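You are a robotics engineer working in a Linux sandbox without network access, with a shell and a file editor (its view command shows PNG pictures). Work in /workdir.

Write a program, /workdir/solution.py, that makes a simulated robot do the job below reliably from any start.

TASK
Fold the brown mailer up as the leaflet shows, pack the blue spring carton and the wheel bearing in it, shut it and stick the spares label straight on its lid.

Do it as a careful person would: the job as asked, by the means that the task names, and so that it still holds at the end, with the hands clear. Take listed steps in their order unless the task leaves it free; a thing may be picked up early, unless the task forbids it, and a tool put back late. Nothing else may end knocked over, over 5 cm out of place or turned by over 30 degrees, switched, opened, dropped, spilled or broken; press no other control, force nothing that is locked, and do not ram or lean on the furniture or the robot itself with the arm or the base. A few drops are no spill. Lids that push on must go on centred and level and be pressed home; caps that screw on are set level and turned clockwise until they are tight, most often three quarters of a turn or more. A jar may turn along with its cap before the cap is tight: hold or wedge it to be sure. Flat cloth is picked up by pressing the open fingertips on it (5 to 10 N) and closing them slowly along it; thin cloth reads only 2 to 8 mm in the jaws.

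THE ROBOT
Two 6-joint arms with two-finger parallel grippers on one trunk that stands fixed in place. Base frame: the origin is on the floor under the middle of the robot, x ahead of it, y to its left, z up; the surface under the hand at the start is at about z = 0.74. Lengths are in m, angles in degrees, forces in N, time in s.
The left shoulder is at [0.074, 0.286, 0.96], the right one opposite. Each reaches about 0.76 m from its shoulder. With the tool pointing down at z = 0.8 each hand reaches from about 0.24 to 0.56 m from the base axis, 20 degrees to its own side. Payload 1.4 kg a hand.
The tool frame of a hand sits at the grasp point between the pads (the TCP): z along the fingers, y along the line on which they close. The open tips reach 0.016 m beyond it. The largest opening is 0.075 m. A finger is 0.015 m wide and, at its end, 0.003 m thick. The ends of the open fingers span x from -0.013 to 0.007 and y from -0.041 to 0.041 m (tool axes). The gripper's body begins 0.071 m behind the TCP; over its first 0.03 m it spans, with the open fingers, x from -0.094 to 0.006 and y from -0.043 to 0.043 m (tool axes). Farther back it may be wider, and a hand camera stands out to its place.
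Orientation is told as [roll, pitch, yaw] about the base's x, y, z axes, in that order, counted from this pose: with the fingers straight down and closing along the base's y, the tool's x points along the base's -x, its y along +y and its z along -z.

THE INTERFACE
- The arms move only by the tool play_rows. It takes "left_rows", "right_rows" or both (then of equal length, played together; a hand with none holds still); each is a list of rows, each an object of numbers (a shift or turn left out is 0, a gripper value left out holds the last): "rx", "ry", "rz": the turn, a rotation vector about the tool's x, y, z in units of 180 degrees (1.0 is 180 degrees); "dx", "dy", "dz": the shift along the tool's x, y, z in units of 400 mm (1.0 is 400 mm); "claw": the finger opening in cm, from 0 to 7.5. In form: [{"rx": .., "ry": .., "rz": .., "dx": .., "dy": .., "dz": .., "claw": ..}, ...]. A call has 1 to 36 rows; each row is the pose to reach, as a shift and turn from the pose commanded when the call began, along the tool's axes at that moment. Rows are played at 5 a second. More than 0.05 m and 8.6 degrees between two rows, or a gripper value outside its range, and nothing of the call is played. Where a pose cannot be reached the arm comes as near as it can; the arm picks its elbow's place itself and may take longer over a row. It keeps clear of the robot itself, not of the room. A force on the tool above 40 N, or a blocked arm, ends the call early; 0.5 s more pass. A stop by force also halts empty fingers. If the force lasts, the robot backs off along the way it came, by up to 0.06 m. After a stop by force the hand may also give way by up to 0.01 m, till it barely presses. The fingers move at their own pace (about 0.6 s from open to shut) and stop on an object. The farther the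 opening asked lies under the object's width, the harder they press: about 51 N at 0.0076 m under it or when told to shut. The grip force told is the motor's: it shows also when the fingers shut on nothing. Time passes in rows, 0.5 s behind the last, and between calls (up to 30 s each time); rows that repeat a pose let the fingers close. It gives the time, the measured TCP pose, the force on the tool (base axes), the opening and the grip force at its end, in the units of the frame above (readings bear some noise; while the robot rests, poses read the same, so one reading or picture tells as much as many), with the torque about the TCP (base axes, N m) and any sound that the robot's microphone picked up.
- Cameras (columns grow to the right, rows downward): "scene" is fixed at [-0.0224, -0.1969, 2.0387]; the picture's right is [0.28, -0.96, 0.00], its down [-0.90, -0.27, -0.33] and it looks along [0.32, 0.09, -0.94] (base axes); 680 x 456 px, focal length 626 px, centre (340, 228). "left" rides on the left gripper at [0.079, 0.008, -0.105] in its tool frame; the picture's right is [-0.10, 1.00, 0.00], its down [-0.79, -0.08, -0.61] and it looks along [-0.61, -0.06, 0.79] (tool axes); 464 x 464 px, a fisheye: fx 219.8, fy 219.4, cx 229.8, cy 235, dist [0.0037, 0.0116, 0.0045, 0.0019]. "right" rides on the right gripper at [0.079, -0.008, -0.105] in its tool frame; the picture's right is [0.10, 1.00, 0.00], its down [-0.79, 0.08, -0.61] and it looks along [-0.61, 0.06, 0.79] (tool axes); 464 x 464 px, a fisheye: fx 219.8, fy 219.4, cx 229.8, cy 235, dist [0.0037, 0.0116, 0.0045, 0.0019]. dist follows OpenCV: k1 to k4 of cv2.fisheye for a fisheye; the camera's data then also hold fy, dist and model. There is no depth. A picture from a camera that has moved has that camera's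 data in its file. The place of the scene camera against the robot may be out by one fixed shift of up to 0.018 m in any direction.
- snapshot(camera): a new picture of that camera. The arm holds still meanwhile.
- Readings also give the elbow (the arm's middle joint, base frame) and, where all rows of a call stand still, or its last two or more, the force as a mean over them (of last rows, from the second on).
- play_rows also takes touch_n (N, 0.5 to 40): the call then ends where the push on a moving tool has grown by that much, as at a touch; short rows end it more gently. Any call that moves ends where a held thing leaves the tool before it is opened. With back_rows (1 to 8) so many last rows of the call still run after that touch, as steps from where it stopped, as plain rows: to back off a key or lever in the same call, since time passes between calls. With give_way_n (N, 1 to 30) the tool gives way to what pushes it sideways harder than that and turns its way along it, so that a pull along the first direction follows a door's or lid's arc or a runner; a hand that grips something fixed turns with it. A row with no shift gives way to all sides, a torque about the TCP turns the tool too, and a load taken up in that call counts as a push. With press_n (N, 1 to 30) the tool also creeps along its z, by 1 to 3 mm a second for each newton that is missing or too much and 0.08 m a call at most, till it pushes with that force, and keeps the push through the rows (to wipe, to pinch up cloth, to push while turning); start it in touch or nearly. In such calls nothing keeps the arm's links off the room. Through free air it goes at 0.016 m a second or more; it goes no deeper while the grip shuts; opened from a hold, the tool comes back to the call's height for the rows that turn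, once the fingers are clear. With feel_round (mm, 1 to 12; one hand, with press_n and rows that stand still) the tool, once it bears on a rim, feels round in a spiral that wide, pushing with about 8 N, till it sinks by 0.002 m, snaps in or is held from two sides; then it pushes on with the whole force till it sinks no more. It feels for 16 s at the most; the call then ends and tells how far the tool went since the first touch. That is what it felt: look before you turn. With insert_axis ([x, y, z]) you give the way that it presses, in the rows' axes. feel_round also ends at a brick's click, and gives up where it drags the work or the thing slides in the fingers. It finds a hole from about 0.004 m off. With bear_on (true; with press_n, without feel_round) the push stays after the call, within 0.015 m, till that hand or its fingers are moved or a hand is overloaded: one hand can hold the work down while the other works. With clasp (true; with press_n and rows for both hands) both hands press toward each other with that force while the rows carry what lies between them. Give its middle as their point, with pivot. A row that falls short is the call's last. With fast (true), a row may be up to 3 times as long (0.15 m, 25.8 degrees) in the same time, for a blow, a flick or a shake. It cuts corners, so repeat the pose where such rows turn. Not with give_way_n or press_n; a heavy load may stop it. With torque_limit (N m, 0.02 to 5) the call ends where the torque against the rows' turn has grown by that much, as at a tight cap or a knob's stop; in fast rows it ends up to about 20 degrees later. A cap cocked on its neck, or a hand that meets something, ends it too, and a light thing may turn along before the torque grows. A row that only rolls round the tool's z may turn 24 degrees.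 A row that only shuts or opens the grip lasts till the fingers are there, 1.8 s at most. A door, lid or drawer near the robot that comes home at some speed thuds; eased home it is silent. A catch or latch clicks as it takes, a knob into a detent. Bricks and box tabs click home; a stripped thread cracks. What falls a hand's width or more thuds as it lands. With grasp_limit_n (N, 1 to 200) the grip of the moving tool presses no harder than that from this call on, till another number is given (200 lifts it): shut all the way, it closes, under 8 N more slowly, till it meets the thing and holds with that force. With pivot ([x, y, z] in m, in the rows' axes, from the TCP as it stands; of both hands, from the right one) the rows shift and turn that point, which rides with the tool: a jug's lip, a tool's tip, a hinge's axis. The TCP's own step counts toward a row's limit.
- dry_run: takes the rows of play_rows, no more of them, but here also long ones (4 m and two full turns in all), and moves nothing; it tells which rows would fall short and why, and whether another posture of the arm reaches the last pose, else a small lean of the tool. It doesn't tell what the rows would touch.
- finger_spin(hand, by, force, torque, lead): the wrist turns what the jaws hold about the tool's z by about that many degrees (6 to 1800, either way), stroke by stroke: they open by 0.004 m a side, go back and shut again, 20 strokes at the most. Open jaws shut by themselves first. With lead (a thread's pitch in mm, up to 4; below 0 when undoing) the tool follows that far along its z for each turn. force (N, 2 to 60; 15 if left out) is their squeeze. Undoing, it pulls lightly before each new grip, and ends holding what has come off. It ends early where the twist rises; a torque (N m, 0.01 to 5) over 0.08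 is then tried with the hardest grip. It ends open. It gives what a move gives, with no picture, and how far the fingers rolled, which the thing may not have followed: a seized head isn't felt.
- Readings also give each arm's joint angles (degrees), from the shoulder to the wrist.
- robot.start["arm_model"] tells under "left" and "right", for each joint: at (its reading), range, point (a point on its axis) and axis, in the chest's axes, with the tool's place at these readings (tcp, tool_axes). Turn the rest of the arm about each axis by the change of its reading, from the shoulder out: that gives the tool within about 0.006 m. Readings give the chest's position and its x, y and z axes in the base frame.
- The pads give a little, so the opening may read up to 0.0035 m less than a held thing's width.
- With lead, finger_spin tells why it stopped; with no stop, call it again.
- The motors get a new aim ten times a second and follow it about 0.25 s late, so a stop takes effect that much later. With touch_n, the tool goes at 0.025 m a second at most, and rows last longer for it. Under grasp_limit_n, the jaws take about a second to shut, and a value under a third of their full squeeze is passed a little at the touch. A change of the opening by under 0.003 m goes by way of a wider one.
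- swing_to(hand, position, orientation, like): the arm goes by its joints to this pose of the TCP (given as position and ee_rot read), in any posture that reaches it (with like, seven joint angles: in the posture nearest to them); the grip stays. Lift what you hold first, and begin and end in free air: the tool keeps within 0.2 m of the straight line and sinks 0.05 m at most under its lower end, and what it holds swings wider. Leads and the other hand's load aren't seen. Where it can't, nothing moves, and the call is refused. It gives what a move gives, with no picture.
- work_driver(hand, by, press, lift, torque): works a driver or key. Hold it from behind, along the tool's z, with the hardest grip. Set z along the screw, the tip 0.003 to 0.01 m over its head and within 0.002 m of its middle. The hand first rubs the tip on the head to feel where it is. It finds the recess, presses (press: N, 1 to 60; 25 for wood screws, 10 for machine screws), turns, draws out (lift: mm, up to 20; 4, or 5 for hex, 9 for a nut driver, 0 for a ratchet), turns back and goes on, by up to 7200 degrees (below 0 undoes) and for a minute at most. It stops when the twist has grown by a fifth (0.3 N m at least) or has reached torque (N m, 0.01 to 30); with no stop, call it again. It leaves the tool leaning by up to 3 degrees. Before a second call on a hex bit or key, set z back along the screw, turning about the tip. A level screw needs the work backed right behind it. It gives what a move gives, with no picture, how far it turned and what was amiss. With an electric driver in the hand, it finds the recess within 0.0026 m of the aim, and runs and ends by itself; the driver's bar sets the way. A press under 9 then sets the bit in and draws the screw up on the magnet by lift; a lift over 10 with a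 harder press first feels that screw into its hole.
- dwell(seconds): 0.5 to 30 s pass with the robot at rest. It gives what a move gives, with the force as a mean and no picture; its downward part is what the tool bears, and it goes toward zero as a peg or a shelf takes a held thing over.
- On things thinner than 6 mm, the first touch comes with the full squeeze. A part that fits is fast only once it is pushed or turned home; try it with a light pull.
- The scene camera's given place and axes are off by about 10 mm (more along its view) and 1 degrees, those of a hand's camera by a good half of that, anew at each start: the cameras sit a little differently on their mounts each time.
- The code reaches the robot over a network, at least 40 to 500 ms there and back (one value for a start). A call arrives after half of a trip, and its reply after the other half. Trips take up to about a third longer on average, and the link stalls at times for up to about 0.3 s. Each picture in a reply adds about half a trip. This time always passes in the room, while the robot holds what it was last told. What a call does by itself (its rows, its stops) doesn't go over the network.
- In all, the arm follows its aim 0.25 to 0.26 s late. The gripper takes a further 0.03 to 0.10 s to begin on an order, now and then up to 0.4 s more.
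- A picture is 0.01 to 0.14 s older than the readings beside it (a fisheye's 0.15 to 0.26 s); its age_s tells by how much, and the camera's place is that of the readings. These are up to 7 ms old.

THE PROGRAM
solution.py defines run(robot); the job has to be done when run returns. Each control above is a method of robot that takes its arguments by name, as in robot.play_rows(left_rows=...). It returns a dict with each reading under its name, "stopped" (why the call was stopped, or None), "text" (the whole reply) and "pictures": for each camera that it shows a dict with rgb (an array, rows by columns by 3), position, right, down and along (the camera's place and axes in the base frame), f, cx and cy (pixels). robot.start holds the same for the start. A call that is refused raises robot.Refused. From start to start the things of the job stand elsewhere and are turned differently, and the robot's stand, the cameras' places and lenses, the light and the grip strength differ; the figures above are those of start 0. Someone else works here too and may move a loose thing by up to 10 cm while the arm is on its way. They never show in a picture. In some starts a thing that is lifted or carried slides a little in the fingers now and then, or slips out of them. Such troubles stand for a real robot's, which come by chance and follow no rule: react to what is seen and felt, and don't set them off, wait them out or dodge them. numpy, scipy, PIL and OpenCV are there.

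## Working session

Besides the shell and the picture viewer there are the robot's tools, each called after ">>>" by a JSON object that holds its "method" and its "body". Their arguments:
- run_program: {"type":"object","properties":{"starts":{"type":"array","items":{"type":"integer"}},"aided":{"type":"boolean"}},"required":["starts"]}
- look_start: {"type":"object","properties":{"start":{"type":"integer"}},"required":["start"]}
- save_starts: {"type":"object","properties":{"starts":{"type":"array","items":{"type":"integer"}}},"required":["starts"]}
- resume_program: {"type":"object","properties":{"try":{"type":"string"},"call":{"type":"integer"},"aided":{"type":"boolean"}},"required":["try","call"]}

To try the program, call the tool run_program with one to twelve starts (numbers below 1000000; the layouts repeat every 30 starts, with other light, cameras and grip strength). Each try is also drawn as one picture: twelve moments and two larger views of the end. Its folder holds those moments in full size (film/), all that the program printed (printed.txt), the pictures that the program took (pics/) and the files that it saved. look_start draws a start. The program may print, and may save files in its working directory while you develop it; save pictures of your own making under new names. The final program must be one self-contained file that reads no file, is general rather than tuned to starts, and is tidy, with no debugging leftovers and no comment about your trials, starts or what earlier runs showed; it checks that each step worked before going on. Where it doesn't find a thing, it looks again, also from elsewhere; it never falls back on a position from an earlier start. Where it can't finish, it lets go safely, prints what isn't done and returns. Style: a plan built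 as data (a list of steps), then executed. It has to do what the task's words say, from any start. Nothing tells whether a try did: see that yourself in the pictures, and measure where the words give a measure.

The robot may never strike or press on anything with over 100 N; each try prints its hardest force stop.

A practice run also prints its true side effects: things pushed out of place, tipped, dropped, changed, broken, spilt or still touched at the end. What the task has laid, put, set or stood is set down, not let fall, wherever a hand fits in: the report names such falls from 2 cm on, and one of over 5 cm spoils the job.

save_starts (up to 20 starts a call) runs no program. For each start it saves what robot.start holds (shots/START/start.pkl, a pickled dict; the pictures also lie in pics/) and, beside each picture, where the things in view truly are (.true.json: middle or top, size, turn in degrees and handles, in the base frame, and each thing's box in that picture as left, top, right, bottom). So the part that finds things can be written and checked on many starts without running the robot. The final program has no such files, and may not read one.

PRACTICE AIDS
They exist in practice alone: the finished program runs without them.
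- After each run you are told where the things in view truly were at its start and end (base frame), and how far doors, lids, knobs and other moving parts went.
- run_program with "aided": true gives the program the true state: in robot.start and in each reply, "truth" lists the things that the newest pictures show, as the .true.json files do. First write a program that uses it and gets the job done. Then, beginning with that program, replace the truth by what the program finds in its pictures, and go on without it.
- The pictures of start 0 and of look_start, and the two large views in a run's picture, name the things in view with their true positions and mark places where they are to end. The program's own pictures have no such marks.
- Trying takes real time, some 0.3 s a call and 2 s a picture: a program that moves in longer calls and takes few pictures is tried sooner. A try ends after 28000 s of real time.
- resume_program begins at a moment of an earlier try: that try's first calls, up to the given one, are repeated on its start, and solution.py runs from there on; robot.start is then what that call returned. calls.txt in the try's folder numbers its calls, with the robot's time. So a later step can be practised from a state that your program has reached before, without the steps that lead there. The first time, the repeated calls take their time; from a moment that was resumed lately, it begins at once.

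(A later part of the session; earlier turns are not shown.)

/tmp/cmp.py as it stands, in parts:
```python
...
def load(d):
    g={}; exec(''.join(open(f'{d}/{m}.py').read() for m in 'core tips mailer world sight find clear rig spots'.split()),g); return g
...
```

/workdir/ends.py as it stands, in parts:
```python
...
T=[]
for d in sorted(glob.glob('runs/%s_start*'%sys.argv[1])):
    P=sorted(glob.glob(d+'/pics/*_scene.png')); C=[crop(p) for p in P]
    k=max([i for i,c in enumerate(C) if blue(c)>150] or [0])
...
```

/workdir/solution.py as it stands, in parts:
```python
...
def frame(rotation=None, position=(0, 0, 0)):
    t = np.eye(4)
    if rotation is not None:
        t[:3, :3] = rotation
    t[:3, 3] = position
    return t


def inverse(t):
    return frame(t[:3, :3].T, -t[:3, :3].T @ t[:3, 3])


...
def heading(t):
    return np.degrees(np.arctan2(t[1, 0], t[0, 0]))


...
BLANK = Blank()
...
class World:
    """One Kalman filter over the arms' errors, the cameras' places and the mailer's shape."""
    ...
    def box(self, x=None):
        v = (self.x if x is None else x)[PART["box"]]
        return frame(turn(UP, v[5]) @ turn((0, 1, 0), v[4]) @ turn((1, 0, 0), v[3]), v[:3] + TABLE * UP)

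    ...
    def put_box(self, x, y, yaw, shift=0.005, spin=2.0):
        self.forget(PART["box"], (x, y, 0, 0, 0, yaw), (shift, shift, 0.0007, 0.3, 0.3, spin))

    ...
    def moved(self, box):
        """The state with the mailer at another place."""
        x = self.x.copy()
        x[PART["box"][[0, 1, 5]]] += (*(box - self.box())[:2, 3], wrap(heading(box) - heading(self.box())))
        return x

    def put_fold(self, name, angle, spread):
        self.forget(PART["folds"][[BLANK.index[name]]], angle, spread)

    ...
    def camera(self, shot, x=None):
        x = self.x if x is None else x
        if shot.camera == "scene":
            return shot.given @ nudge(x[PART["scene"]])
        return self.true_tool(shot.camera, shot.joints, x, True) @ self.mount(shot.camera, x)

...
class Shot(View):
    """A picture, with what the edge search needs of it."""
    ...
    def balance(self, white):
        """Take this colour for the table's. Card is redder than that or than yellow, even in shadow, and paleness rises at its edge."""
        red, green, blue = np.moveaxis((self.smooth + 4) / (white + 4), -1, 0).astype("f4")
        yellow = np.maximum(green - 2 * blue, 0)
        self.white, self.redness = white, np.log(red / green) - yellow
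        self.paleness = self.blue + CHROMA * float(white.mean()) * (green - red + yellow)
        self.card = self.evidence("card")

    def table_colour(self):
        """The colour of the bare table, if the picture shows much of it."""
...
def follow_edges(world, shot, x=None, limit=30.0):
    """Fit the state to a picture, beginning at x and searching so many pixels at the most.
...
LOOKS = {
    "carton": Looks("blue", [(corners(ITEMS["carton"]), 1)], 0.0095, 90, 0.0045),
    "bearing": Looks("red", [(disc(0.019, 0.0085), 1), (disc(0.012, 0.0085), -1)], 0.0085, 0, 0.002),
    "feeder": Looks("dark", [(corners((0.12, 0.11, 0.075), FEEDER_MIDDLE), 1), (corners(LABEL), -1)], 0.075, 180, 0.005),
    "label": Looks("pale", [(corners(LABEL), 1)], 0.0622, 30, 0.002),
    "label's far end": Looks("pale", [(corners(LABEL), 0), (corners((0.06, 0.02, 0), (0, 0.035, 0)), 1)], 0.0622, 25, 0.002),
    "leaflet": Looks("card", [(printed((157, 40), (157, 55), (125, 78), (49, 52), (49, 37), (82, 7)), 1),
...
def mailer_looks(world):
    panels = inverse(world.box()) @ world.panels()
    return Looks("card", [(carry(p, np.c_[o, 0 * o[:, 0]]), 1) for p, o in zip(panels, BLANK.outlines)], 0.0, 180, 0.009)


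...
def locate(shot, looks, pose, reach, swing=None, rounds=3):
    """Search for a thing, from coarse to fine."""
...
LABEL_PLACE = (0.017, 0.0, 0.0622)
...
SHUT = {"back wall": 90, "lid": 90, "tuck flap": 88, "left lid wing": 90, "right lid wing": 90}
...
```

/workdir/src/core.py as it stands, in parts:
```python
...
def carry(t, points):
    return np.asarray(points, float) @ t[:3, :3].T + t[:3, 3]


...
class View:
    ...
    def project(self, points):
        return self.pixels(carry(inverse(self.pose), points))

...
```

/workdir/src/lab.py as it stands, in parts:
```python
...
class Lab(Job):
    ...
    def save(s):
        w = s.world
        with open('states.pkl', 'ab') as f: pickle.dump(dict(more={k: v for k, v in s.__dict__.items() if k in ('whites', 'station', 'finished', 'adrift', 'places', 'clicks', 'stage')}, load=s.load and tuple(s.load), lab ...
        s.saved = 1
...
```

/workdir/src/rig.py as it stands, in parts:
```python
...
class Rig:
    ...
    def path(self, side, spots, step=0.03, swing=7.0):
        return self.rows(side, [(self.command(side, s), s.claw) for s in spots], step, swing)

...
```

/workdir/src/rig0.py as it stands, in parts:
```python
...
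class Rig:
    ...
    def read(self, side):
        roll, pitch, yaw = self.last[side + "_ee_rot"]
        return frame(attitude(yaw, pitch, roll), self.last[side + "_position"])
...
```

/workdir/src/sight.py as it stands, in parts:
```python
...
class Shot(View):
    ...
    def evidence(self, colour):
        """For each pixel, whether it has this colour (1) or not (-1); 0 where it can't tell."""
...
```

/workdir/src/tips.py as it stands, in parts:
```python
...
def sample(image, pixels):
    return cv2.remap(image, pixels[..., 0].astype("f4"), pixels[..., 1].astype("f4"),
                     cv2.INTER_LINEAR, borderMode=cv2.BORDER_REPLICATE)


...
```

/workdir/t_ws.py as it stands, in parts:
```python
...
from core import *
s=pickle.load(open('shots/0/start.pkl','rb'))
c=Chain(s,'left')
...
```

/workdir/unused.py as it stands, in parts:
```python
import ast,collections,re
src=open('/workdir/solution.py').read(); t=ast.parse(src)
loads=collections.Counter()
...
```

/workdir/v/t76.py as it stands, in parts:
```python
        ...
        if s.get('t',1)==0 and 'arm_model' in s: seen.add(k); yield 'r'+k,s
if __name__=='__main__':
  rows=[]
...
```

```bash
cd /workdir && sed -n '/    def shoot(/,/^    def look(/p' solution.py; cat > t_lab.py <<'E'
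import sys,glob,json,pickle,numpy as np,cv2
from PIL import Image
exec(open('/workdir/solution.py').read())
START=pickle.load(open('shots/0/start.pkl','rb'))
DONE=dict(SHUT)
for n in BLANK.names[1:]: DONE.setdefault(n,90)
def shot_of(p,w,white=None):
    d=json.load(open(p[:-4]+'.json')); d['rgb']=np.array(Image.open(p).convert('RGB'))
    s=Shot(d,'scene',w); s.balance(s.table_colour() if white is None else white); return s
def fresh(box,shift,spin):
    w=World(START); w.put_box(*box,shift,spin)
    for n,a in DONE.items(): w.put_fold(n,a,1.0)
    return w
def off(w,s,name,reach):
    goal=w.box()@frame(None,LABEL_PLACE); f=locate(s,LOOKS[name],goal,reach); o=inverse(goal)@f.pose
    return f,o
def final(d,p=None):
    p=p or sorted(glob.glob(d+'/pics/*_scene.png'))[-1]
    w=fresh((.435,.035,-80),.01,3); s=shot_of(p,w)
    x=w.moved(locate(s,mailer_looks(w),w.box(),.1,25,3).pose); w.x=x
    for _ in range(2):
        f=follow_edges(w,s); w.x=f.x
    s.pose=w.camera(s); return w,s,f
def mate(p,box):
    w=fresh(box,.02,4); s=shot_of(p,w); w.cov[60:66,60:66]=np.diag(np.square([.006]*3+[.03]*3))
    w.x=w.moved(locate(s,mailer_looks(w),w.box(),.06,15,3).pose)
    for _ in range(3):
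        f=follow_edges(w,s); w.x=f.x
    s.pose=w.camera(s); return w,s,f
def mates(d):
    P=sorted(glob.glob(d+'/pics/*.png')); out=[]
    for a,b in zip(P,P[1:]):
        na,nb=(int(x.split('/')[-1][:3]) for x in (a,b))
        if nb==na+1 and a[-8:]==b[-8:] and 'scene' not in a: out.append(b)
    return out
if __name__=='__main__':
  for d in sorted(sum((glob.glob('runs/%s_start*'%r) for r in sys.argv[1:]),[])):
    w,s,f=final(d); m,o=off(w,s,'label',.03); b=w.box()
    t='%s fit %.2f end x %5.1f y %5.1f a %5.1f agr %.2f'%(d[5:],f.share,*(o[:2,3]*1000),heading(o),m.agreement)
    last=int(sorted(glob.glob(d+'/pics/*.png'))[-1].split('/')[-1][:3])
    for p in mates(d):
        if int(p.split('/')[-1][:3])<last-75: continue
        w2,s2,f2=mate(p,(b[0,3],b[1,3],heading(b))); m2,o2=off(w2,s2,"label's far end",.025)
        t+=' | %s %.2f x %5.1f y %5.1f a %5.1f agr %.2f'%(p.split('/')[-1][:5],f2.share,*(o2[:2,3]*1000),heading(o2),m2.agreement)
    print(t,flush=True)
E
timeout 500 python t_lab.py 076 077 078
```

```text
    def shoot(self, camera):
        shot = Shot(self.robot.snapshot(camera=camera)["pictures"][camera], camera, self.world)
        self.world.arrive(shot)
        return self.prepare(shot)

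    def prepare(self, shot):
        """Give a picture its true place and its white, and rule out the arms in it."""
        shot.pose = self.world.camera(shot)
        for side in SIDES:
            shot.hide(*self.whole_arm(side, self.balls(side)[0], 0.001 if side == shot.camera else 0.01))
        if self.whites[shot.camera].max() > 240:
            self.whites[shot.camera] = min(self.whites[shot.camera], shot.table_colour(), key=np.sum)
        shot.balance(self.whites[shot.camera])
        return shot


# ------------------------------------------------------ where the fingers go

Stance = namedtuple("Stance", "side name flip pitch along lag", defaults=[0.0])
Stick = namedtuple("Stick", "toward follow lean camera out up")
Shove = namedtuple("Shove", "side angle face corner yaw")
LENGTH = {"front wall": 59.0, "tuck flap": 54.0, "left inner wall": 57.8, "right inner wall": 57.8}
SCOOP_LEAN, SCOOP_GAP, DEEP, UPRIGHT = 52.0, 30.0, 30.0, 88.0
LOWEST = 90 - SCOOP_LEAN
FLAP_BEND, TUCK_DEPTH, TUCK_GAP, BACKING = 104.0, 32.0, 44.0, 26.0
LID_PANELS = ("back wall", "lid", "tuck flap")
ROLLED, SPRUNG, PINCH_HEIGHT = (90, 80, 99), (51, 55, 62), 21.0
SKIN = np.array([(x, finger * (3 + 0.25 * s), 16 - s) for s in range(0, 76, 2) for finger in (-1, 0, 1)
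                 for x in np.linspace(6, -2 - 0.77 * s, 5)]) / 1000
PACK_PITCH, ITEM_SQUEEZE, RAISED = -35.0, 30, 20.0
PACKED = {"carton": -0.029, "bearing": 0.031}
LABEL_PLACE = (0.017, 0.0, 0.0622)


def settled(angle):
    """Where a crease comes to rest after it was bent this far."""
    return 0.565 * (angle - 9)


def raised(pose, millimetres):
    return frame(None, millimetres / 1000 * UP) @ pose


def assuming(spots, folds):
    for spot in spots:
        spot.folds = {**folds, **spot.folds}
    return spots


class Site:
    """Spots at a crease that lies on the table: u outward from it and z up, in mm.

    The stance tells which finger is the outer one, how the hand is pitched and where along the crease it works.
    """

    def __init__(self, box, stance):
        k = BLANK.index[stance.name]
        self.box, self.stance = box, stance
        across = stance.flip * BLANK.runs[k]
        self.frame = box @ frame(np.c_[np.cross(across, UP), across, UP], BLANK.pivots[k] * (1, 1, 0))

    def spot(self, u, z, lean=0.0, finger=0, gap=0.0, push=(0, 0), claw=None, folds=None, touch=None):
        """The middle of the fingertips, or the outer (1) or inner (-1) one, at u and z."""
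        flip, pitch, along = self.stance[2:5]
        axes = turn((1, 0, 0), -flip * lean) @ attitude(pitch=pitch)
        point = np.array([0.004, flip * finger * gap / 2000, TIP])
        pose = self.frame @ frame(axes, np.array([along, flip * u, z]) / 1000 - axes @ point)
        return Spot(pose, point, self.frame[:3, :3] @ (0, flip * push[0], push[1]),
                    None if claw is None else claw / 1000, self.box, folds, touch or (self.stance.name,))

    def on(self, angle, radius=DEEP, press=0.0, claw=None, folds=None):
        """The fingers along the flap as it stands at this angle."""
        cos, sin = cos_sin(angle)
        return self.spot(radius * cos, 1.5 + radius * sin, 90 - angle, push=(0, -press), claw=claw,
                         folds={self.stance.name: angle} if folds is None else folds)

    def prising(self, height, roll, gap, press=0.0, claw=None):
        return self.spot(LENGTH[self.stance.name] - 68, 3 + height, -roll, -1, gap, (0, -press), claw)

    def scooping(self, inside, height, push=0.0):
        return self.spot(LENGTH[self.stance.name] - inside, height, SCOOP_LEAN, 1, SCOOP_GAP, (-push, 0), SCOOP_GAP)

    def pick_up_path(self):
        return [self.prising(0, -3.5, 74, 21, 74), self.prising(0, 17, 60, 20, 60), self.scooping(-14, 4),
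                self.scooping(14, 4), self.on(70, 45, 4, 3)]

    def bend_path(self, first, last):
        return [self.on(first, 72, claw=SCOOP_GAP)] + [self.on(a, press=4, claw=3) for a in steps(first, last, 35)]


def handle(box, stance, wall=UPRIGHT, push=(0, 0), lag=None, lid=0.0, back=0.0, claw=None, flap=None):
    """The tuck flap between the fingers, with the back wall at this angle and the hand lag degrees further round."""
    lag = stance.lag if lag is None else lag
    flap = lag if flap is None else flap
    links = ((59.2, wall), (109.3, wall + lid), (DEEP, wall + lid + flap), (back, wall + lid + lag))
    u, z = sum(length * np.array(cos_sin(angle)) for length, angle in links)
    return Site(box, stance._replace(name="back wall")).spot(
        u, 1.5 + z, 90 - wall - lid - lag, push=push, claw=claw,
        folds={"back wall": wall, "lid": lid, "tuck flap": flap}, touch=("tuck flap",))


def holding(box, stance, press=0.0, wall=UPRIGHT):
    """A hand that has the mailer by its front wall, by its tuck flap or by a finished side wall."""
    if stance.name == "front wall":
        return Site(box, stance).on(wall, press=press)
    if stance.name == "tuck flap":
        return handle(box, stance, wall, (0, -press))
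    return astride(box, stance, 0, press)


def side_panels(side):
    return [f"{side} {n}" for n in ("outer wall", "wall top", "inner wall", "front ear", "back ear")]


def shapes(name):
    """The angles at which a panel may be found; for a side wall, those of all its three parts."""
    if not name.endswith("outer wall"):
        ajar = [{"lid": angle, "tuck flap": 48} for angle in range(21, 71, 7) if name == "lid"]
        return [{name: angle} for angle in range(0, 106, 7)] + ajar
    straight = [(angle, 0, 0) for angle in range(0, 60, 7)]
    return [dict(zip(side_panels(name.split()[0]), shape)) for shape in (*straight, (48, 30, 15), SPRUNG, ROLLED)]


def astride(box, stance, back=0.0, press=0.0, claw=None):
    """The fingers on both sides of a finished side wall, or drawn back from there."""
    spot = Site(box, stance).spot(-3.4, DEEP, push=(0, -press), claw=claw, touch=side_panels(stance.name.split()[0]))
    spot.pose = spot.pose @ frame(None, (0, 0, -back / 1000))
    return spot


def floor_finger(box, yaw, pitch, along, height, press=0.0):
    """The shut fingers over the middle of the floor, pointing down and toward the lid."""
    axes, point = attitude(90 + yaw, pitch), np.array([0.004, 0, TIP])
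    pose = box @ frame(axes, np.array([along, -6 - 0.6 * max(height - 16, 0), height]) / 1000 - axes @ point)
    return Spot(pose, point, -press * UP, 0.0, box, None, ("floor",))


def sweeping(world, box, name, stick, angle, off=0.0, push=0.0, folds=None):
    """The shut fingers against the outside of an ear or a wing that stands at this angle."""
    sign, k = SIGN[name.split()[0]], BLANK.index[name]
    toward, camera = stick.toward - stick.follow * max(angle, 0), stick.camera
    if sign < 0:
        toward, camera = 180 - toward, 180 - camera
    cos, sin = cos_sin(toward)
    axes = box[:3, :3] @ turn((-sin, cos, 0), stick.lean) @ attitude(camera + 180)
    folds = {**(folds or {}), name: angle}
    panel = world.supposing(box, folds)[k]
    pose = frame(axes, carry(panel, (sign * stick.out / 1000, stick.up / 1000, 0)) - axes @ (0.002, 0, TIP))
    skin = carry(inverse(panel) @ pose, SKIN)
    depth = skin[BLANK.panel_at(skin) == k, 2].max(initial=0.0) + off / 1000
    return Spot(frame(None, -depth * panel[:3, 2]) @ pose, force=push * panel[:3, 2], claw=0, box=box, folds=folds,
                touch=(name,))


STICKS = {"front ear": [Stick(-35, 0, 28, -80, 127, -85)],
          "back ear": [Stick(-8, 0.45, 53, -95, 127, 85)],
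          "lid wing": [Stick(t, f, lean, camera, 120, 180) for lean in (55, 68, 42) for t, f in ((0, 0.45), (-20, 0.3))
                       for camera in (-95, -60)]}


def tipped(box, side, angle):
    """The mailer stood up on the crease of one side."""
    return box @ about((0, SIGN[side], 0), (SIGN[side] * 0.0933, 0, CARD / 2), angle)


class Roll:
    """The spots of one hand that stands a side wall up and rolls it over the ears."""

    def __init__(self, box, side, pitch=-34):
        self.site = Site(box, Stance(side, f"{side} outer wall", -SIGN[side], pitch, 0))
        self.names = side_panels(side)

    def spot(self, u, z, lean, finger, gap, folds, push=(0, 0), claw=None):
        return self.site.spot(u, z, lean, finger, gap, push, gap if claw is None else claw,
                              dict(zip(self.names, folds)), self.names)

    def under(self, angle, flap, radius=104.0, push=1.2):
        cos, sin = cos_sin(angle)
        return self.spot(radius * cos + 4 * sin, radius * sin - 4 * cos, np.interp(angle, (40, 88), (38, 45)), 0, 0,
                         (max(flap, angle + 5), 0, 0), (-push * sin, push * cos))

    def behind(self, angle, back=0.0):
        """The open fingers round a flap that is curled already, or drawn back from there."""
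        cos, sin = cos_sin(angle)
        u, z = np.array([44 * cos + 8 * sin, 44 * sin - 8 * cos]) + back * np.array(cos_sin(40))
        return self.spot(u, z, 50, 1, 74, (angle, 55, 50))

    def opening(self):
        return [self.spot(9, 96, 45, 0, 0, (88, 0, 0), (-1.2, 0))] + [
            self.spot(3, 94, 45, -1, gap, (90, 0, 0), (-1.5, 0)) for gap in (12, 24, 36, 48, 60)]

    def over(self):
        return [self.spot(-12, 94, 45, -1, 60, (90, 10, 10), (-3, -1)),
                self.spot(-26, 88, 45, -1, 60, (90, 20, 20), (-3, -2)),
                self.spot(2.5, 35, 45, 1, 60, (90, 35, 35), (-2, -3))]

    def down(self, press=3.0):
        return [self.spot(2.5, z, lean, 1, gap, (90, fold, fold), (-1, -press))
                for lean, gap, z, fold in ((30, 52, 32, 48), (15, 46, 28, 62), (0, 40, 23, 72))]

    def shutting(self, rise):
        return [self.spot(2, PINCH_HEIGHT + rise, 0, 1, gap, (90, 90, 90), (0, -1)) for gap in (34, 27, 21)] + [
            self.spot(2, PINCH_HEIGHT + rise, 0, 1, 9, (90, 90, 90), claw=0)]

    def seating(self, rise, claw, push=(0, 0)):
        return self.site.spot(-3.4, PINCH_HEIGHT + rise, push=push, claw=claw, folds=dict(zip(self.names, ROLLED)), touch=self.names)

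    def leaving(self):
        spots = [self.spot(u, z, lean, 0, 34, (90, 90, 90)) for u, z, lean in ((-3, 18, 0), (-3, 50, 7), (-6, 82, 22))]
        for spot, forward in zip(spots, (0, 0.012, 0.012)):
            spot.pose = frame(None, -forward * self.site.box[:3, 1]) @ spot.pose
        return spots

    def topping(self, height, press=0.0):
        """The side of the shut fingers across the top of the wall."""
        return self.spot(-21, 60 + height, 52, 0, 0, (90, 90, 90), (0, -press))

    def outline(self):
        return [self.under(10, 20, 145, 0), self.under(45, 20), self.opening()[-1], self.over()[-1], *self.down()[1:]]


def lid_corner(wall, lid):
    """The tuck flap's crease as u + iz (mm), and the way in which the lid runs to it."""
    up, along = np.exp(1j * np.radians([wall, wall + lid]))
    return 1.5j + 59.2 * up + 109.3 * along, along


def straddling(box, stance, wall, lid, flap, gap=TUCK_GAP, axis=None, off=0.0, rest=0.0):
    """The front fingertip on the outside of the tuck flap, pushing as its crease and the lid's need it.

    Unless the fingers' angle is given (as axis, 90 being upright), the back fingertip lies on the lid.
    The farther down the lid rests by itself (rest), the weaker is its spring.
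    """
    corner, along = lid_corner(wall, lid)
    cos, sin = cos_sin(flap)
    over = along * complex(cos, sin)
    deeper = np.clip(rest / 2.5, 0, 14) * np.interp(flap, (90, 110), (1, 0.2))
    depth, gap = TUCK_DEPTH + deeper, gap + deeper
    tip = corner + over * (depth - 1j * (1.5 + off))
    if axis is None:
        axis = wall + lid - 90 + np.degrees(np.arcsin((((tip - corner) / along).imag + 1.5) / gap))
    tip -= 3j * over * max(np.cos(np.radians(wall + lid + flap - axis)), 0)
    across = 2.9 * max(flap - settled(FLAP_BEND), 0) / depth
    spring = (150 + 0.4 * lid) * np.clip((lid - rest) / (9 + 0.77 * max(rest, 0)), 0, 1)
    drag = (spring - across * (depth + 109.3 * cos)) / (109.3 * sin)
    push = over * complex(drag, across) * (off == 0)
    return Site(box, stance).spot(tip.real, tip.imag, 90 - axis, -1, gap, (push.real, push.imag), gap,
                                  dict(zip(LID_PANELS, (wall, lid, flap))), LID_PANELS[1:])


def on_lid(box, stance, lid, axis, gap, height=0.0, press=0.0):
    """The back fingertip on the lid, whose flap is in the mailer."""
    cos, sin = cos_sin(lid)
    u, z = (-70 * sin + (1.5 + height) * cos, 60.7 + 70 * cos + (1.5 + height) * sin)
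    return Site(box, stance).spot(u, z, 90 - axis, 1, gap, (-press * cos, -press * sin), gap,
                                  dict(zip(LID_PANELS, (90, lid, np.interp(lid, (70, 90), (100, 88))))), LID_PANELS[1:])


def backing(box, stance, off=0.0, height=0.0, press=0.0):
    """The open hand behind the back wall, with its fingertips on the table."""
    return Site(box, stance).spot(BACKING + off, height, -2, -1, 74, (0, -press), 74, touch=("back wall", "lid"))


def dabbing(label, yaw, x, y, height, press=0.0):
    """The shut fingers on a point of the label (mm from its middle)."""
    axes, point = attitude(heading(label) + yaw, -35), np.array([0.005, 0, TIP])
    return Spot(frame(axes, carry(label, np.array([x, y, height]) / 1000) - axes @ point), point, -press * UP, 0, touch=("lid",))


def grip_on(name, yaw, pitch, short=0.0, roll=0.0):
    """The hand's pose in an item's frame, perhaps short of its middle and leaning to one side."""
    axes = turn(UP, yaw) @ turn((1, 0, 0), roll) @ attitude(0, pitch)
    low = 0.0035 + 0.035 * abs(cos_sin(roll)[1]) - ITEMS[name][2] / 2
    return frame(axes, low * UP - axes @ (0.004, 0, TIP) + axes[:, 0] * (1, 1, 0) * (0.004 + short))


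def shoved(feeder, shove, share=1.0):
    """Where the feeder lies after this share of a push beside one of its corners."""
    pole = carry(frame(turn(UP, shove.face), FEEDER_MIDDLE), (-0.12 * shove.corner, 0, 0))
    return feeder @ about(UP, pole, shove.corner * shove.angle * share)


def shoving(feeder, shove, off=0.0, height=0.0, push=0.0):
    """The shut fingertips low against one side of the feeder."""
    face, axes = feeder @ frame(turn(UP, shove.face), FEEDER_MIDDLE), turn((1, 0, 0), 30) @ attitude(shove.yaw)
    tip, point = np.array([44 * shove.corner, -63 - off, height - 10]) / 1000, np.array([0.003, 0, TIP])
    return Spot(face @ frame(axes, tip - axes @ point), point, push * face[:3, 1], 0, touch=("feeder",))


class Tab(Site):
    """Spots at the free end of the label: u outward from that end and z over the label, in mm."""

    def __init__(self, label, stance):
        self.box, self.stance = None, stance
        across = np.array([0.0, -stance.flip, 0.0])
        self.frame = label @ frame(np.c_[np.cross(across, UP), across, UP], (0, -LABEL[1] / 2, 0))

    def taking(self, lean):
< truncated lines 299-338 >
...p's path along with the blank's motion, all from the blank's point of balance and in its axes."""

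    def __init__(self, panel, point, inward, slant):
        force = inward * np.exp(1j * np.radians(slant))
        spin = (point.conjugate() * force).imag / FRICTION_RADIUS ** 2 + 1e-4
        pole = 1j * force / spin
        self.turns = spin / abs(force + 1j * spin * point) * STROKE
        self.shifts = pole * (1 - np.exp(1j * self.turns))
        self.tips = pole + (point - pole) * np.exp(1j * self.turns)
        self.ways, self.panel, self.inward = np.gradient(self.tips), panel, inward

    def after(self, box, count):
        middle = frame(None, BALANCE)
        return box @ middle @ frame(turn(UP, np.degrees(self.turns[count])), spatial(self.shifts[count], 0)) @ inverse(middle)

    def spots(self, box, axes, count):
        """Down behind the edge, along the table and up again."""
        tips = np.r_[self.tips[0] - 0.015 * self.inward, self.tips[:count + 1]] - 0.004 * self.inward
        tips = carry(box, BALANCE + spatial(tips, 0))
        ways = np.diff(tips, axis=0) / np.linalg.norm(np.diff(tips, axis=0), axis=1, keepdims=True)
        back = tips[-1] - 0.006 * ways[-1]
        return [sliding(axes, tips[0] + 0.018 * UP), sliding(axes, tips[0]), sliding(axes, tips[0], 0 * UP),
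                *(sliding(axes, tip, way) for tip, way in zip(tips[1:], ways)),
                sliding(axes, back), sliding(axes, back + 0.04 * UP)]


def sliding(axes, tip, way=None):
    """The shut fingertips at a place; if given a way, sliding lightly along the table."""
    point = np.array([0.003, 0, TIP])
    return Spot(frame(axes, tip - axes @ point), point, 0 * UP if way is None else SLIDE_PRESS * (way - UP), 0, touch=())


def trails(chain, spot, ways):
    """Whether friction lifts the fingertip rather than digs it in, for each of these ways."""
    jac = chain.jacobian(chain.solve(spot.pose))[1]
    jac = jac[:3] + np.cross(jac[3:].T, spot.pose[:3, :3] @ spot.point).T
    give = jac / STIFFNESS @ jac.T
    return give[2, 2] - ways @ give[2] > 0.0025


def push_attitudes(chain, tip, yaws=(0,)):
    bearing = np.degrees(np.angle(planar(tip - chain.points[0])))
    return [attitude(bearing + yaw, pitch, roll) for yaw in yaws for roll in (0, 18, -18) for pitch in (-12, -35, 8)]


class Grid:
    """Values at evenly spaced points of the table's plane, in layers."""

    def __init__(self, low, high, step, layers):
        self.low, self.step = low, step
        self.points = np.add.outer(np.arange(low.real, high.real, step), 1j * np.arange(low.imag, high.imag, step))
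        self.values = np.zeros((layers, *self.points.shape), "f4")

    def coordinates(self, angles, points):
        cells = (points - self.low) / self.step
        return np.broadcast_arrays(angles / (2 * np.pi) % 1 * len(self.values), cells.real, cells.imag)

    def index(self, angles, points):
        return np.ravel_multi_index([np.rint(c).astype(int) for c in self.coordinates(angles, points)], self.values.shape,
                                    ("wrap", "clip", "clip"))

    def at(self, angles, points):
        return self.values.ravel()[self.index(angles, points)]


class PushPlan:
    """For each place of the flat blank, how many pushes it is from one where the left hand can pick up the tuck flap."""

    def __init__(self, rig):
        self.rig = rig
        self.strokes = [Stroke(*edge, slant) for edge in push_points() for slant in (-11, 11)]
        self.rim = planar(BLANK.points[BLANK.neighbour < 0][::5] - BALANCE)
        self.free = Grid(-0.6j, 0.95 + 0.7j, 0.005, 1)
        points = spatial(self.free.points)
        self.free.values[0] = np.min([points[..., 0] - 0.09, *(b.distance(points) for b in rig.things.values())], 0)
        self.reach = {side: self.reach_map(side) for side in SIDES}
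        self.cost = Grid(0.22 - 0.24j, 0.64 + 0.34j, 0.02, 36)
        angles, places = np.broadcast_arrays(np.radians(np.arange(0, 360, 10))[:, None, None], self.cost.points)
        room = self.room(angles, places).ravel()
        goal = self.goals(angles, places, room.reshape(places.shape) > 0.01)
        prices, ends = [], []
        for stroke in self.strokes:
            turned, moved, reached = self.follow(stroke, angles[..., None], places[..., None])
            index = self.cost.index(turned, moved)
            prices.append(self.price(room[index], reached[0] | reached[1])[..., 2::2].astype("f4"))
            ends.append(index[..., 2::2].astype("i4"))
        prices, ends = np.concatenate(prices, -1), np.concatenate(ends, -1)
        rest = 2.5 * np.abs(places - planar(carry(rig.station, BALANCE))) + np.abs(wrap(np.degrees(angles) - heading(rig.station))) / 100
        values = ended = np.where(goal, rest, 40.0)
        for _ in range(14):
            self.cost.values[:] = np.minimum(gaussian_filter(values, 0.6, mode=("wrap", "nearest", "nearest")), values + 1.2)
            values = np.minimum(ended, (prices + self.cost.values.ravel()[ends]).min(-1))

    def reach_map(self, side):
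        """Where, and in which of eight directions, a hand can slide its fingertips."""
        grid, chain = Grid(0.16 - 0.56j, 0.8 + 0.6j, 0.04, 8), self.rig.world.chains[side]
        ways = spatial(np.exp(2j * np.pi * np.arange(8) / 8), 0)
        for cell in np.argwhere(self.rig.on_table(spatial(grid.points)) > 0):
            tip, good = spatial(grid.points[tuple(cell)]), grid.values[(slice(None), *cell)]
            for axes in push_attitudes(chain, tip):
                spot = sliding(axes, tip)
                if not good.all() and self.rig.margin(side, [spot], None, 0.008)[0] > 0.008:
                    good[trails(chain, spot, ways)] = 1
        return grid

    def room(self, angles, places):
        """How far the blank is from the other things, or from tipping off the table."""
        rims = places[..., None] + np.exp(1j * angles[..., None]) * self.rim
        return np.minimum(self.free.at(0, rims).min(-1), self.rig.on_table(spatial(places)) - 0.035)

    def goals(self, angles, places, free):
        yaws = np.rint(wrap(np.degrees(angles)))
        edges = np.round((places + 0.23j * np.exp(1j * angles)) / 0.03) * 0.03

        @cache
        def good(edge, yaw):
            box = placed(edge.real, edge.imag, yaw) @ frame(None, (0, -0.279, 0))
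            return self.rig.pick_up_way(box, "tuck flap", ("left",), 0.016, 0.016) is not None

        goal = free & (np.abs(yaws + 5) < 30) & (edges.imag > 0.14) & (edges.real > 0.33)
        goal[goal] = [good(*state) for state in zip(edges[goal], yaws[goal])]
        return goal

    def follow(self, stroke, angle, place):
        """The blank's turns and places along a stroke, and how far each hand can go with it."""
        axes = np.exp(1j * angle)
        reached = [np.minimum.accumulate(self.reach[side].at(angle + np.angle(stroke.ways), place + axes * stroke.tips) > 0, -1)
                   for side in SIDES]
        return angle + stroke.turns, place + axes * stroke.shifts, reached

    @staticmethod
    def price(room, reached):
        """What a stroke costs up to each of its points, from the room along it."""
        least = np.minimum.accumulate(room, -1)
        allowed = reached & (least >= np.minimum(0.005, room[..., :1] - 0.004))
        return np.where(allowed, 0.7 + 2.5 * STROKE + 40 * np.clip(np.minimum(0.03, room[..., :1]) - least, 0, None), 99)

    def options(self, box):
        """The pushes that can be made from here, the best first: cost, hand, stroke and its last point."""
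        angle, place, out = np.radians(heading(box)), planar(carry(box, BALANCE)), []
        for stroke in self.strokes:
            turned, moved, reached = self.follow(stroke, angle, place)
            left = map_coordinates(self.cost.values, self.cost.coordinates(turned, moved), order=1, mode="grid-wrap")
            for side, reach in zip(SIDES, reached):
                costs = self.price(self.room(turned, moved), True) + left + 0.7 * ~reach
                out += [(costs[k], side, stroke, k) for k in range(1, len(STROKE)) if costs[k] < 35]
        return sorted(out, key=lambda option: option[0])


# ------------------------------------------------------------- working the card

SURPRISE = 45.0


class Fail(Exception):
    """A step can't be done."""


def need(thing, trouble):
    if thing is None:
        raise Fail(trouble)
    return thing


class Hands(Rig):
    """The moves that the steps of the job are made of."""

    def choose(self, options, judge, enough=0.025, least=0.002):
        """The first option with room enough, else the one with the most; None if none has any."""
        best, most = None, (least, "none")
        for option in options:
            room = judge(option, most[0])
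            if room[0] > most[0]:
                best, most = option, room
            if room[0] >= enough:
                break
        self.chosen = most
        return best

    @staticmethod
    def worst(least, *tests):
        """The least room of several tests, taken in turn till one falls below least."""
        out = (1.0, "")
        for test in tests:
            out = min(out, test())
            if out[0] < least:
                break
        return out

    @contextmanager
    def without(self, *names):
        """Leave these things out of account for a while."""
        things = self.things
        self.things = {name: thing for name, thing in things.items() if name not in names}
        try:
            yield
        finally:
            self.things = things

    def balls_at(self, side, spot, gap=0.003):
        return self.balls(side, self.world.readings_for(side, spot.pose), spot.claw or gap, self.command(side, spot))

    def fits(self, boxes, folds=None):
        """The least distance of the mailer, at these places, from the other things."""
        rims = np.vstack([BLANK.rim(self.world.supposing(box, folds or {}))[::2] for box in boxes])
        return min([(trunk_distance(rims).min(), "trunk")] + [(b.distance(rims).min(), b.name) for b in self.things.values()])

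    def on_table(self, points):
        """How far points lie inside the table's near and left edges."""
        return ((points - self.things["wall"].pose[:3, 3])[..., :2] * (1, -1)).min(-1)

    def pick_up_way(self, box, name, sides, enough=0.025, least=0.002):
        """The stance in which a hand can pick up a flat flap, if there is one."""
        def judge(stance, least):
            spots = Site(box, stance).pick_up_path()
            tip = Site(box, stance).spot(LENGTH[name] + 6, 0).pose[:3, 3]
            return min(self.margin(stance.side, spots, None, least), (2 * self.on_table(tip), "table's edge"))

        alongs = (35, -35, 60, -60) if name == "front wall" else (0,)
        return self.choose(self.stances(name, (-15, -25, -5), alongs, sides), judge, enough, least)

    def site(self, stance):
        return Site(self.world.box(), stance)

    def stances(self, name, pitches, alongs=(0,), sides=SIDES):
        return [Stance(s, name, f, p, a) for p, a, s, f in product(pitches, alongs, sides, (1, -1))]

    def look(self, camera, touching=False):
076_start400 fit 0.99 end x  -2.9 y   3.8 a  -1.6 agr 1.00 | 537_l 0.77 x  -3.0 y   3.3 a  -1.3 agr 0.65
076_start401 fit 0.98 end x   0.1 y   1.2 a  -0.3 agr 1.00 | 496_l 0.84 x   0.2 y   2.3 a   0.5 agr 0.70
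076_start402 fit 0.98 end x   1.8 y   1.7 a   0.3 agr 1.00 | 504_l 0.77 x   1.1 y   1.5 a  -0.6 agr 0.67
076_start403 fit 0.99 end x   2.2 y  -4.6 a   0.3 agr 0.98 | 521_l 0.70 x  -1.3 y  -2.4 a  -0.0 agr 0.62
076_start404 fit 0.98 end x  -5.2 y  -5.8 a  -1.6 agr 0.97 | 532_r 0.85 x  -3.6 y  -5.5 a  -1.9 agr 0.66
076_start405 fit 0.99 end x  -0.5 y   0.1 a   1.6 agr 1.00 | 505_l 0.81 x  -0.8 y   2.0 a   1.8 agr 0.61
076_start406 fit 0.99 end x   1.0 y  -3.8 a   2.1 agr 0.95 | 512_l 0.83 x   4.2 y  -2.6 a   2.2 agr 0.67
076_start407 fit 0.98 end x   6.3 y  -4.8 a  -2.3 agr 0.99 | 528_l 0.72 x   8.2 y  -3.7 a  -3.1 agr 0.67
076_start408 fit 0.98 end x   0.8 y  -1.8 a   0.3 agr 1.00 | 490_l 0.82 x   1.7 y  -1.8 a  -0.5 agr 0.63
076_start409 fit 0.98 end x  -0.6 y   2.0 a  -0.8 agr 1.00 | 534_l 0.77 x  -2.0 y   5.1 a  -0.8 agr 0.62
076_start410 fit 0.98 end x  -0.9 y   2.3 a  -0.3 agr 1.00 | 511_l 0.83 x  -2.2 y   2.3 a  -0.5 agr 0.67
076_start411 fit 0.97 end x   1.9 y  -0.2 a  -0.3 agr 1.00 | 506_l 0.84 x   2.5 y  -1.5 a  -0.5 agr 0.60
077_start412 fit 0.99 end x   1.1 y  -1.3 a   0.3 agr 0.99 | 511_l 0.73 x  -1.3 y  -0.1 a  -3.9 agr 0.57
077_start413 fit 0.99 end x   2.8 y  -3.3 a  -1.1 agr 0.99 | 499_l 0.82 x   5.2 y  -2.2 a  -3.1 agr 0.60
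077_start414 fit 0.99 end x   6.3 y  -0.8 a   2.1 agr 1.00 | 575_l 0.72 x   4.9 y  -1.0 a   2.6 agr 0.68
077_start415 fit 0.98 end x   9.3 y   1.3 a   0.3 agr 1.00 | 526_l 0.69 x  10.9 y   2.0 a  -0.4 agr 0.71
077_start416 fit 0.99 end x  -1.3 y  -0.8 a  -0.2 agr 0.97 | 490_l 0.86 x   1.2 y  -0.1 a   1.1 agr 0.65
077_start417 fit 0.99 end x  -6.5 y   3.0 a  -1.1 agr 0.96 | 499_l 0.80 x  -5.8 y   4.4 a  -0.5 agr 0.69
077_start418 fit 0.97 end x   0.6 y   6.4 a   0.3 agr 1.00 | 494_l 0.78 x  -0.2 y   5.6 a   1.0 agr 0.70
077_start419 fit 0.99 end x   2.8 y  -7.4 a   5.5 agr 0.79 | 518_l 0.80 x   1.6 y  -1.0 a   0.5 agr 0.67
077_start420 fit 0.99 end x   8.7 y   0.4 a   2.3 agr 0.99 | 542_l 0.85 x   8.5 y   1.5 a   2.6 agr 0.73
077_start421 fit 0.98 end x  -0.5 y  -1.8 a  -0.3 agr 0.99 | 517_l 0.76 x   0.5 y  -0.0 a   0.8 agr 0.69
077_start422 fit 0.97 end x   0.8 y   5.5 a   1.1 agr 1.00 | 542_l 0.85 x   0.8 y   3.6 a   1.3 agr 0.69
077_start423 fit 0.99 end x   6.0 y  -5.7 a  -0.6 agr 0.94 | 532_l 0.85 x   7.1 y  -2.9 a   0.0 agr 0.59
078_start424 fit 0.99 end x  -0.8 y  -4.1 a   0.8 agr 1.00 | 510_l 0.83 x  -1.3 y  -1.5 a   0.6 agr 0.63
078_start425 fit 0.98 end x   2.0 y   0.5 a   5.5 agr 0.99 | 472_l 0.72 x  -1.7 y  -4.1 a  -8.5 agr 0.50 | 486_l 0.71 x  -2.1 y  -0.9 a  -1.5 agr 0.49
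078_start426 fit 0.99 end x   7.7 y  -4.0 a  -1.6 agr 0.98 | 500_l 0.74 x   6.5 y  -1.7 a  -4.1 agr 0.61
078_start427 fit 0.98 end x  -1.8 y   2.7 a  -1.6 agr 0.94 | 504_l 0.81 x  -1.3 y   2.9 a  -0.8 agr 0.65
078_start428 fit 0.98 end x   2.4 y  -6.0 a   0.2 agr 0.99 | 541_l 0.76 x   0.4 y  -4.9 a  -0.8 agr 0.57
078_start429 fit 0.98 end x  -3.5 y  -3.7 a   2.1 agr 0.98 | 527_l 0.84 x  -2.5 y   0.4 a   2.4 agr 0.60
078_start444 fit 0.99 end x   6.6 y  -2.7 a   0.2 agr 0.98 | 540_l 0.74 x   5.7 y  -0.6 a  -3.6 agr 0.60
078_start449 fit 0.99 end x  -1.2 y  -3.0 a   1.1 agr 0.98 | 511_l 0.78 x  -4.3 y  -0.8 a  -2.1 agr 0.58
078_start453 fit 0.99 end x   4.7 y   0.3 a   2.1 agr 0.99 | 543_l 0.84 x   5.3 y   1.2 a   1.9 agr 0.69
078_start479 fit 0.99 end x   1.8 y  -7.0 a   3.5 agr 0.77 | 532_l 0.81 x   0.6 y  -0.8 a  -0.8 agr 0.59
078_start517 fit 0.96 end x   1.4 y  -1.7 a  -0.3 agr 1.00 | 514_l 0.81 x   0.7 y  -0.0 a   0.1 agr 0.61
078_start519 fit 0.99 end x  -3.9 y  -3.4 a   4.0 agr 0.93 | 531_l 0.79 x   0.7 y  -0.9 a   2.2 agr 0.60
```

```bash
cd /workdir && cat > t_lab2.py <<'E'
from t_lab import *
import os
def cases():
    if os.path.exists('lab_cases.pkl'): return pickle.load(open('lab_cases.pkl','rb'))
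    out=[]
    for d in sorted(sum((glob.glob('runs/%s_start*'%r) for r in ('076','077','078')),[])):
        w,s,f=final(d); m,o=off(w,s,'label',.03); b=w.box()
        last=int(sorted(glob.glob(d+'/pics/*.png'))[-1].split('/')[-1][:3])
        for p in mates(d):
            if int(p.split('/')[-1][:3])<last-75: continue
            w2,s2,f2=mate(p,(b[0,3],b[1,3],heading(b)))
            out.append((p,w2.box(),s2.pose,o))
    pickle.dump(out,open('lab_cases.pkl','wb')); return out
W=World(START)
def load(c):
    s=shot_of(c[0],W); s.pose=c[2]; return s,c[1]@frame(None,LABEL_PLACE)
def flat(s,goal,layer,k=1.6,R=65):
    x,y=np.meshgrid(np.arange(-R,R,1/k),np.arange(R+15,-R+15,-1/k))
    px=s.project(carry(goal,np.stack([x,y,0*x],-1)/1000))
    return sample(layer,px),(lambda P:np.round(np.c_[(P[:,0]*1000+R)*k,(R+15-P[:,1]*1000)*k]*16).astype(np.int32))
if __name__=='__main__':
    T=[]
    for c in cases():
        if not any(n in c[0] for n in ('start425','start412','start444','start449','start426','start413','start401','start414','start404')): continue
        s,goal=load(c); im,to=flat(s,goal,s.smooth,2.0); im=np.clip(im,0,255).astype('u1').copy()
        ev=flat(s,goal,s.evidence('pale'),2.0)[0]; ev=np.repeat(((ev+1)*127).astype('u1')[...,None],3,-1)
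        f=locate(s,LOOKS["label's far end"],goal,.025); R=np.array([(-.03,-.045,0),(.03,-.045,0),(.03,.045,0),(-.03,.045,0)])
        for i in (im,ev):
            cv2.polylines(i,[to(carry(inverse(goal)@f.pose,R))],True,(255,0,0),1,cv2.LINE_AA,4); cv2.polylines(i,[to(carry(c[3],R))],True,(0,200,0),1,cv2.LINE_AA,4)
        cv2.putText(im,c[0].split('start')[1].replace('/pics/',' ')[:9],(3,16),0,.55,(255,255,0),2); T.append(np.hstack([im,ev]))
    while len(T)%3: T.append(T[0]*0)
    Image.fromarray(np.vstack([np.hstack(T[i:i+3]) for i in range(0,len(T),3)])).save('v/a.png')
E
timeout 550 python t_lab2.py
```

```text
(no output)
```

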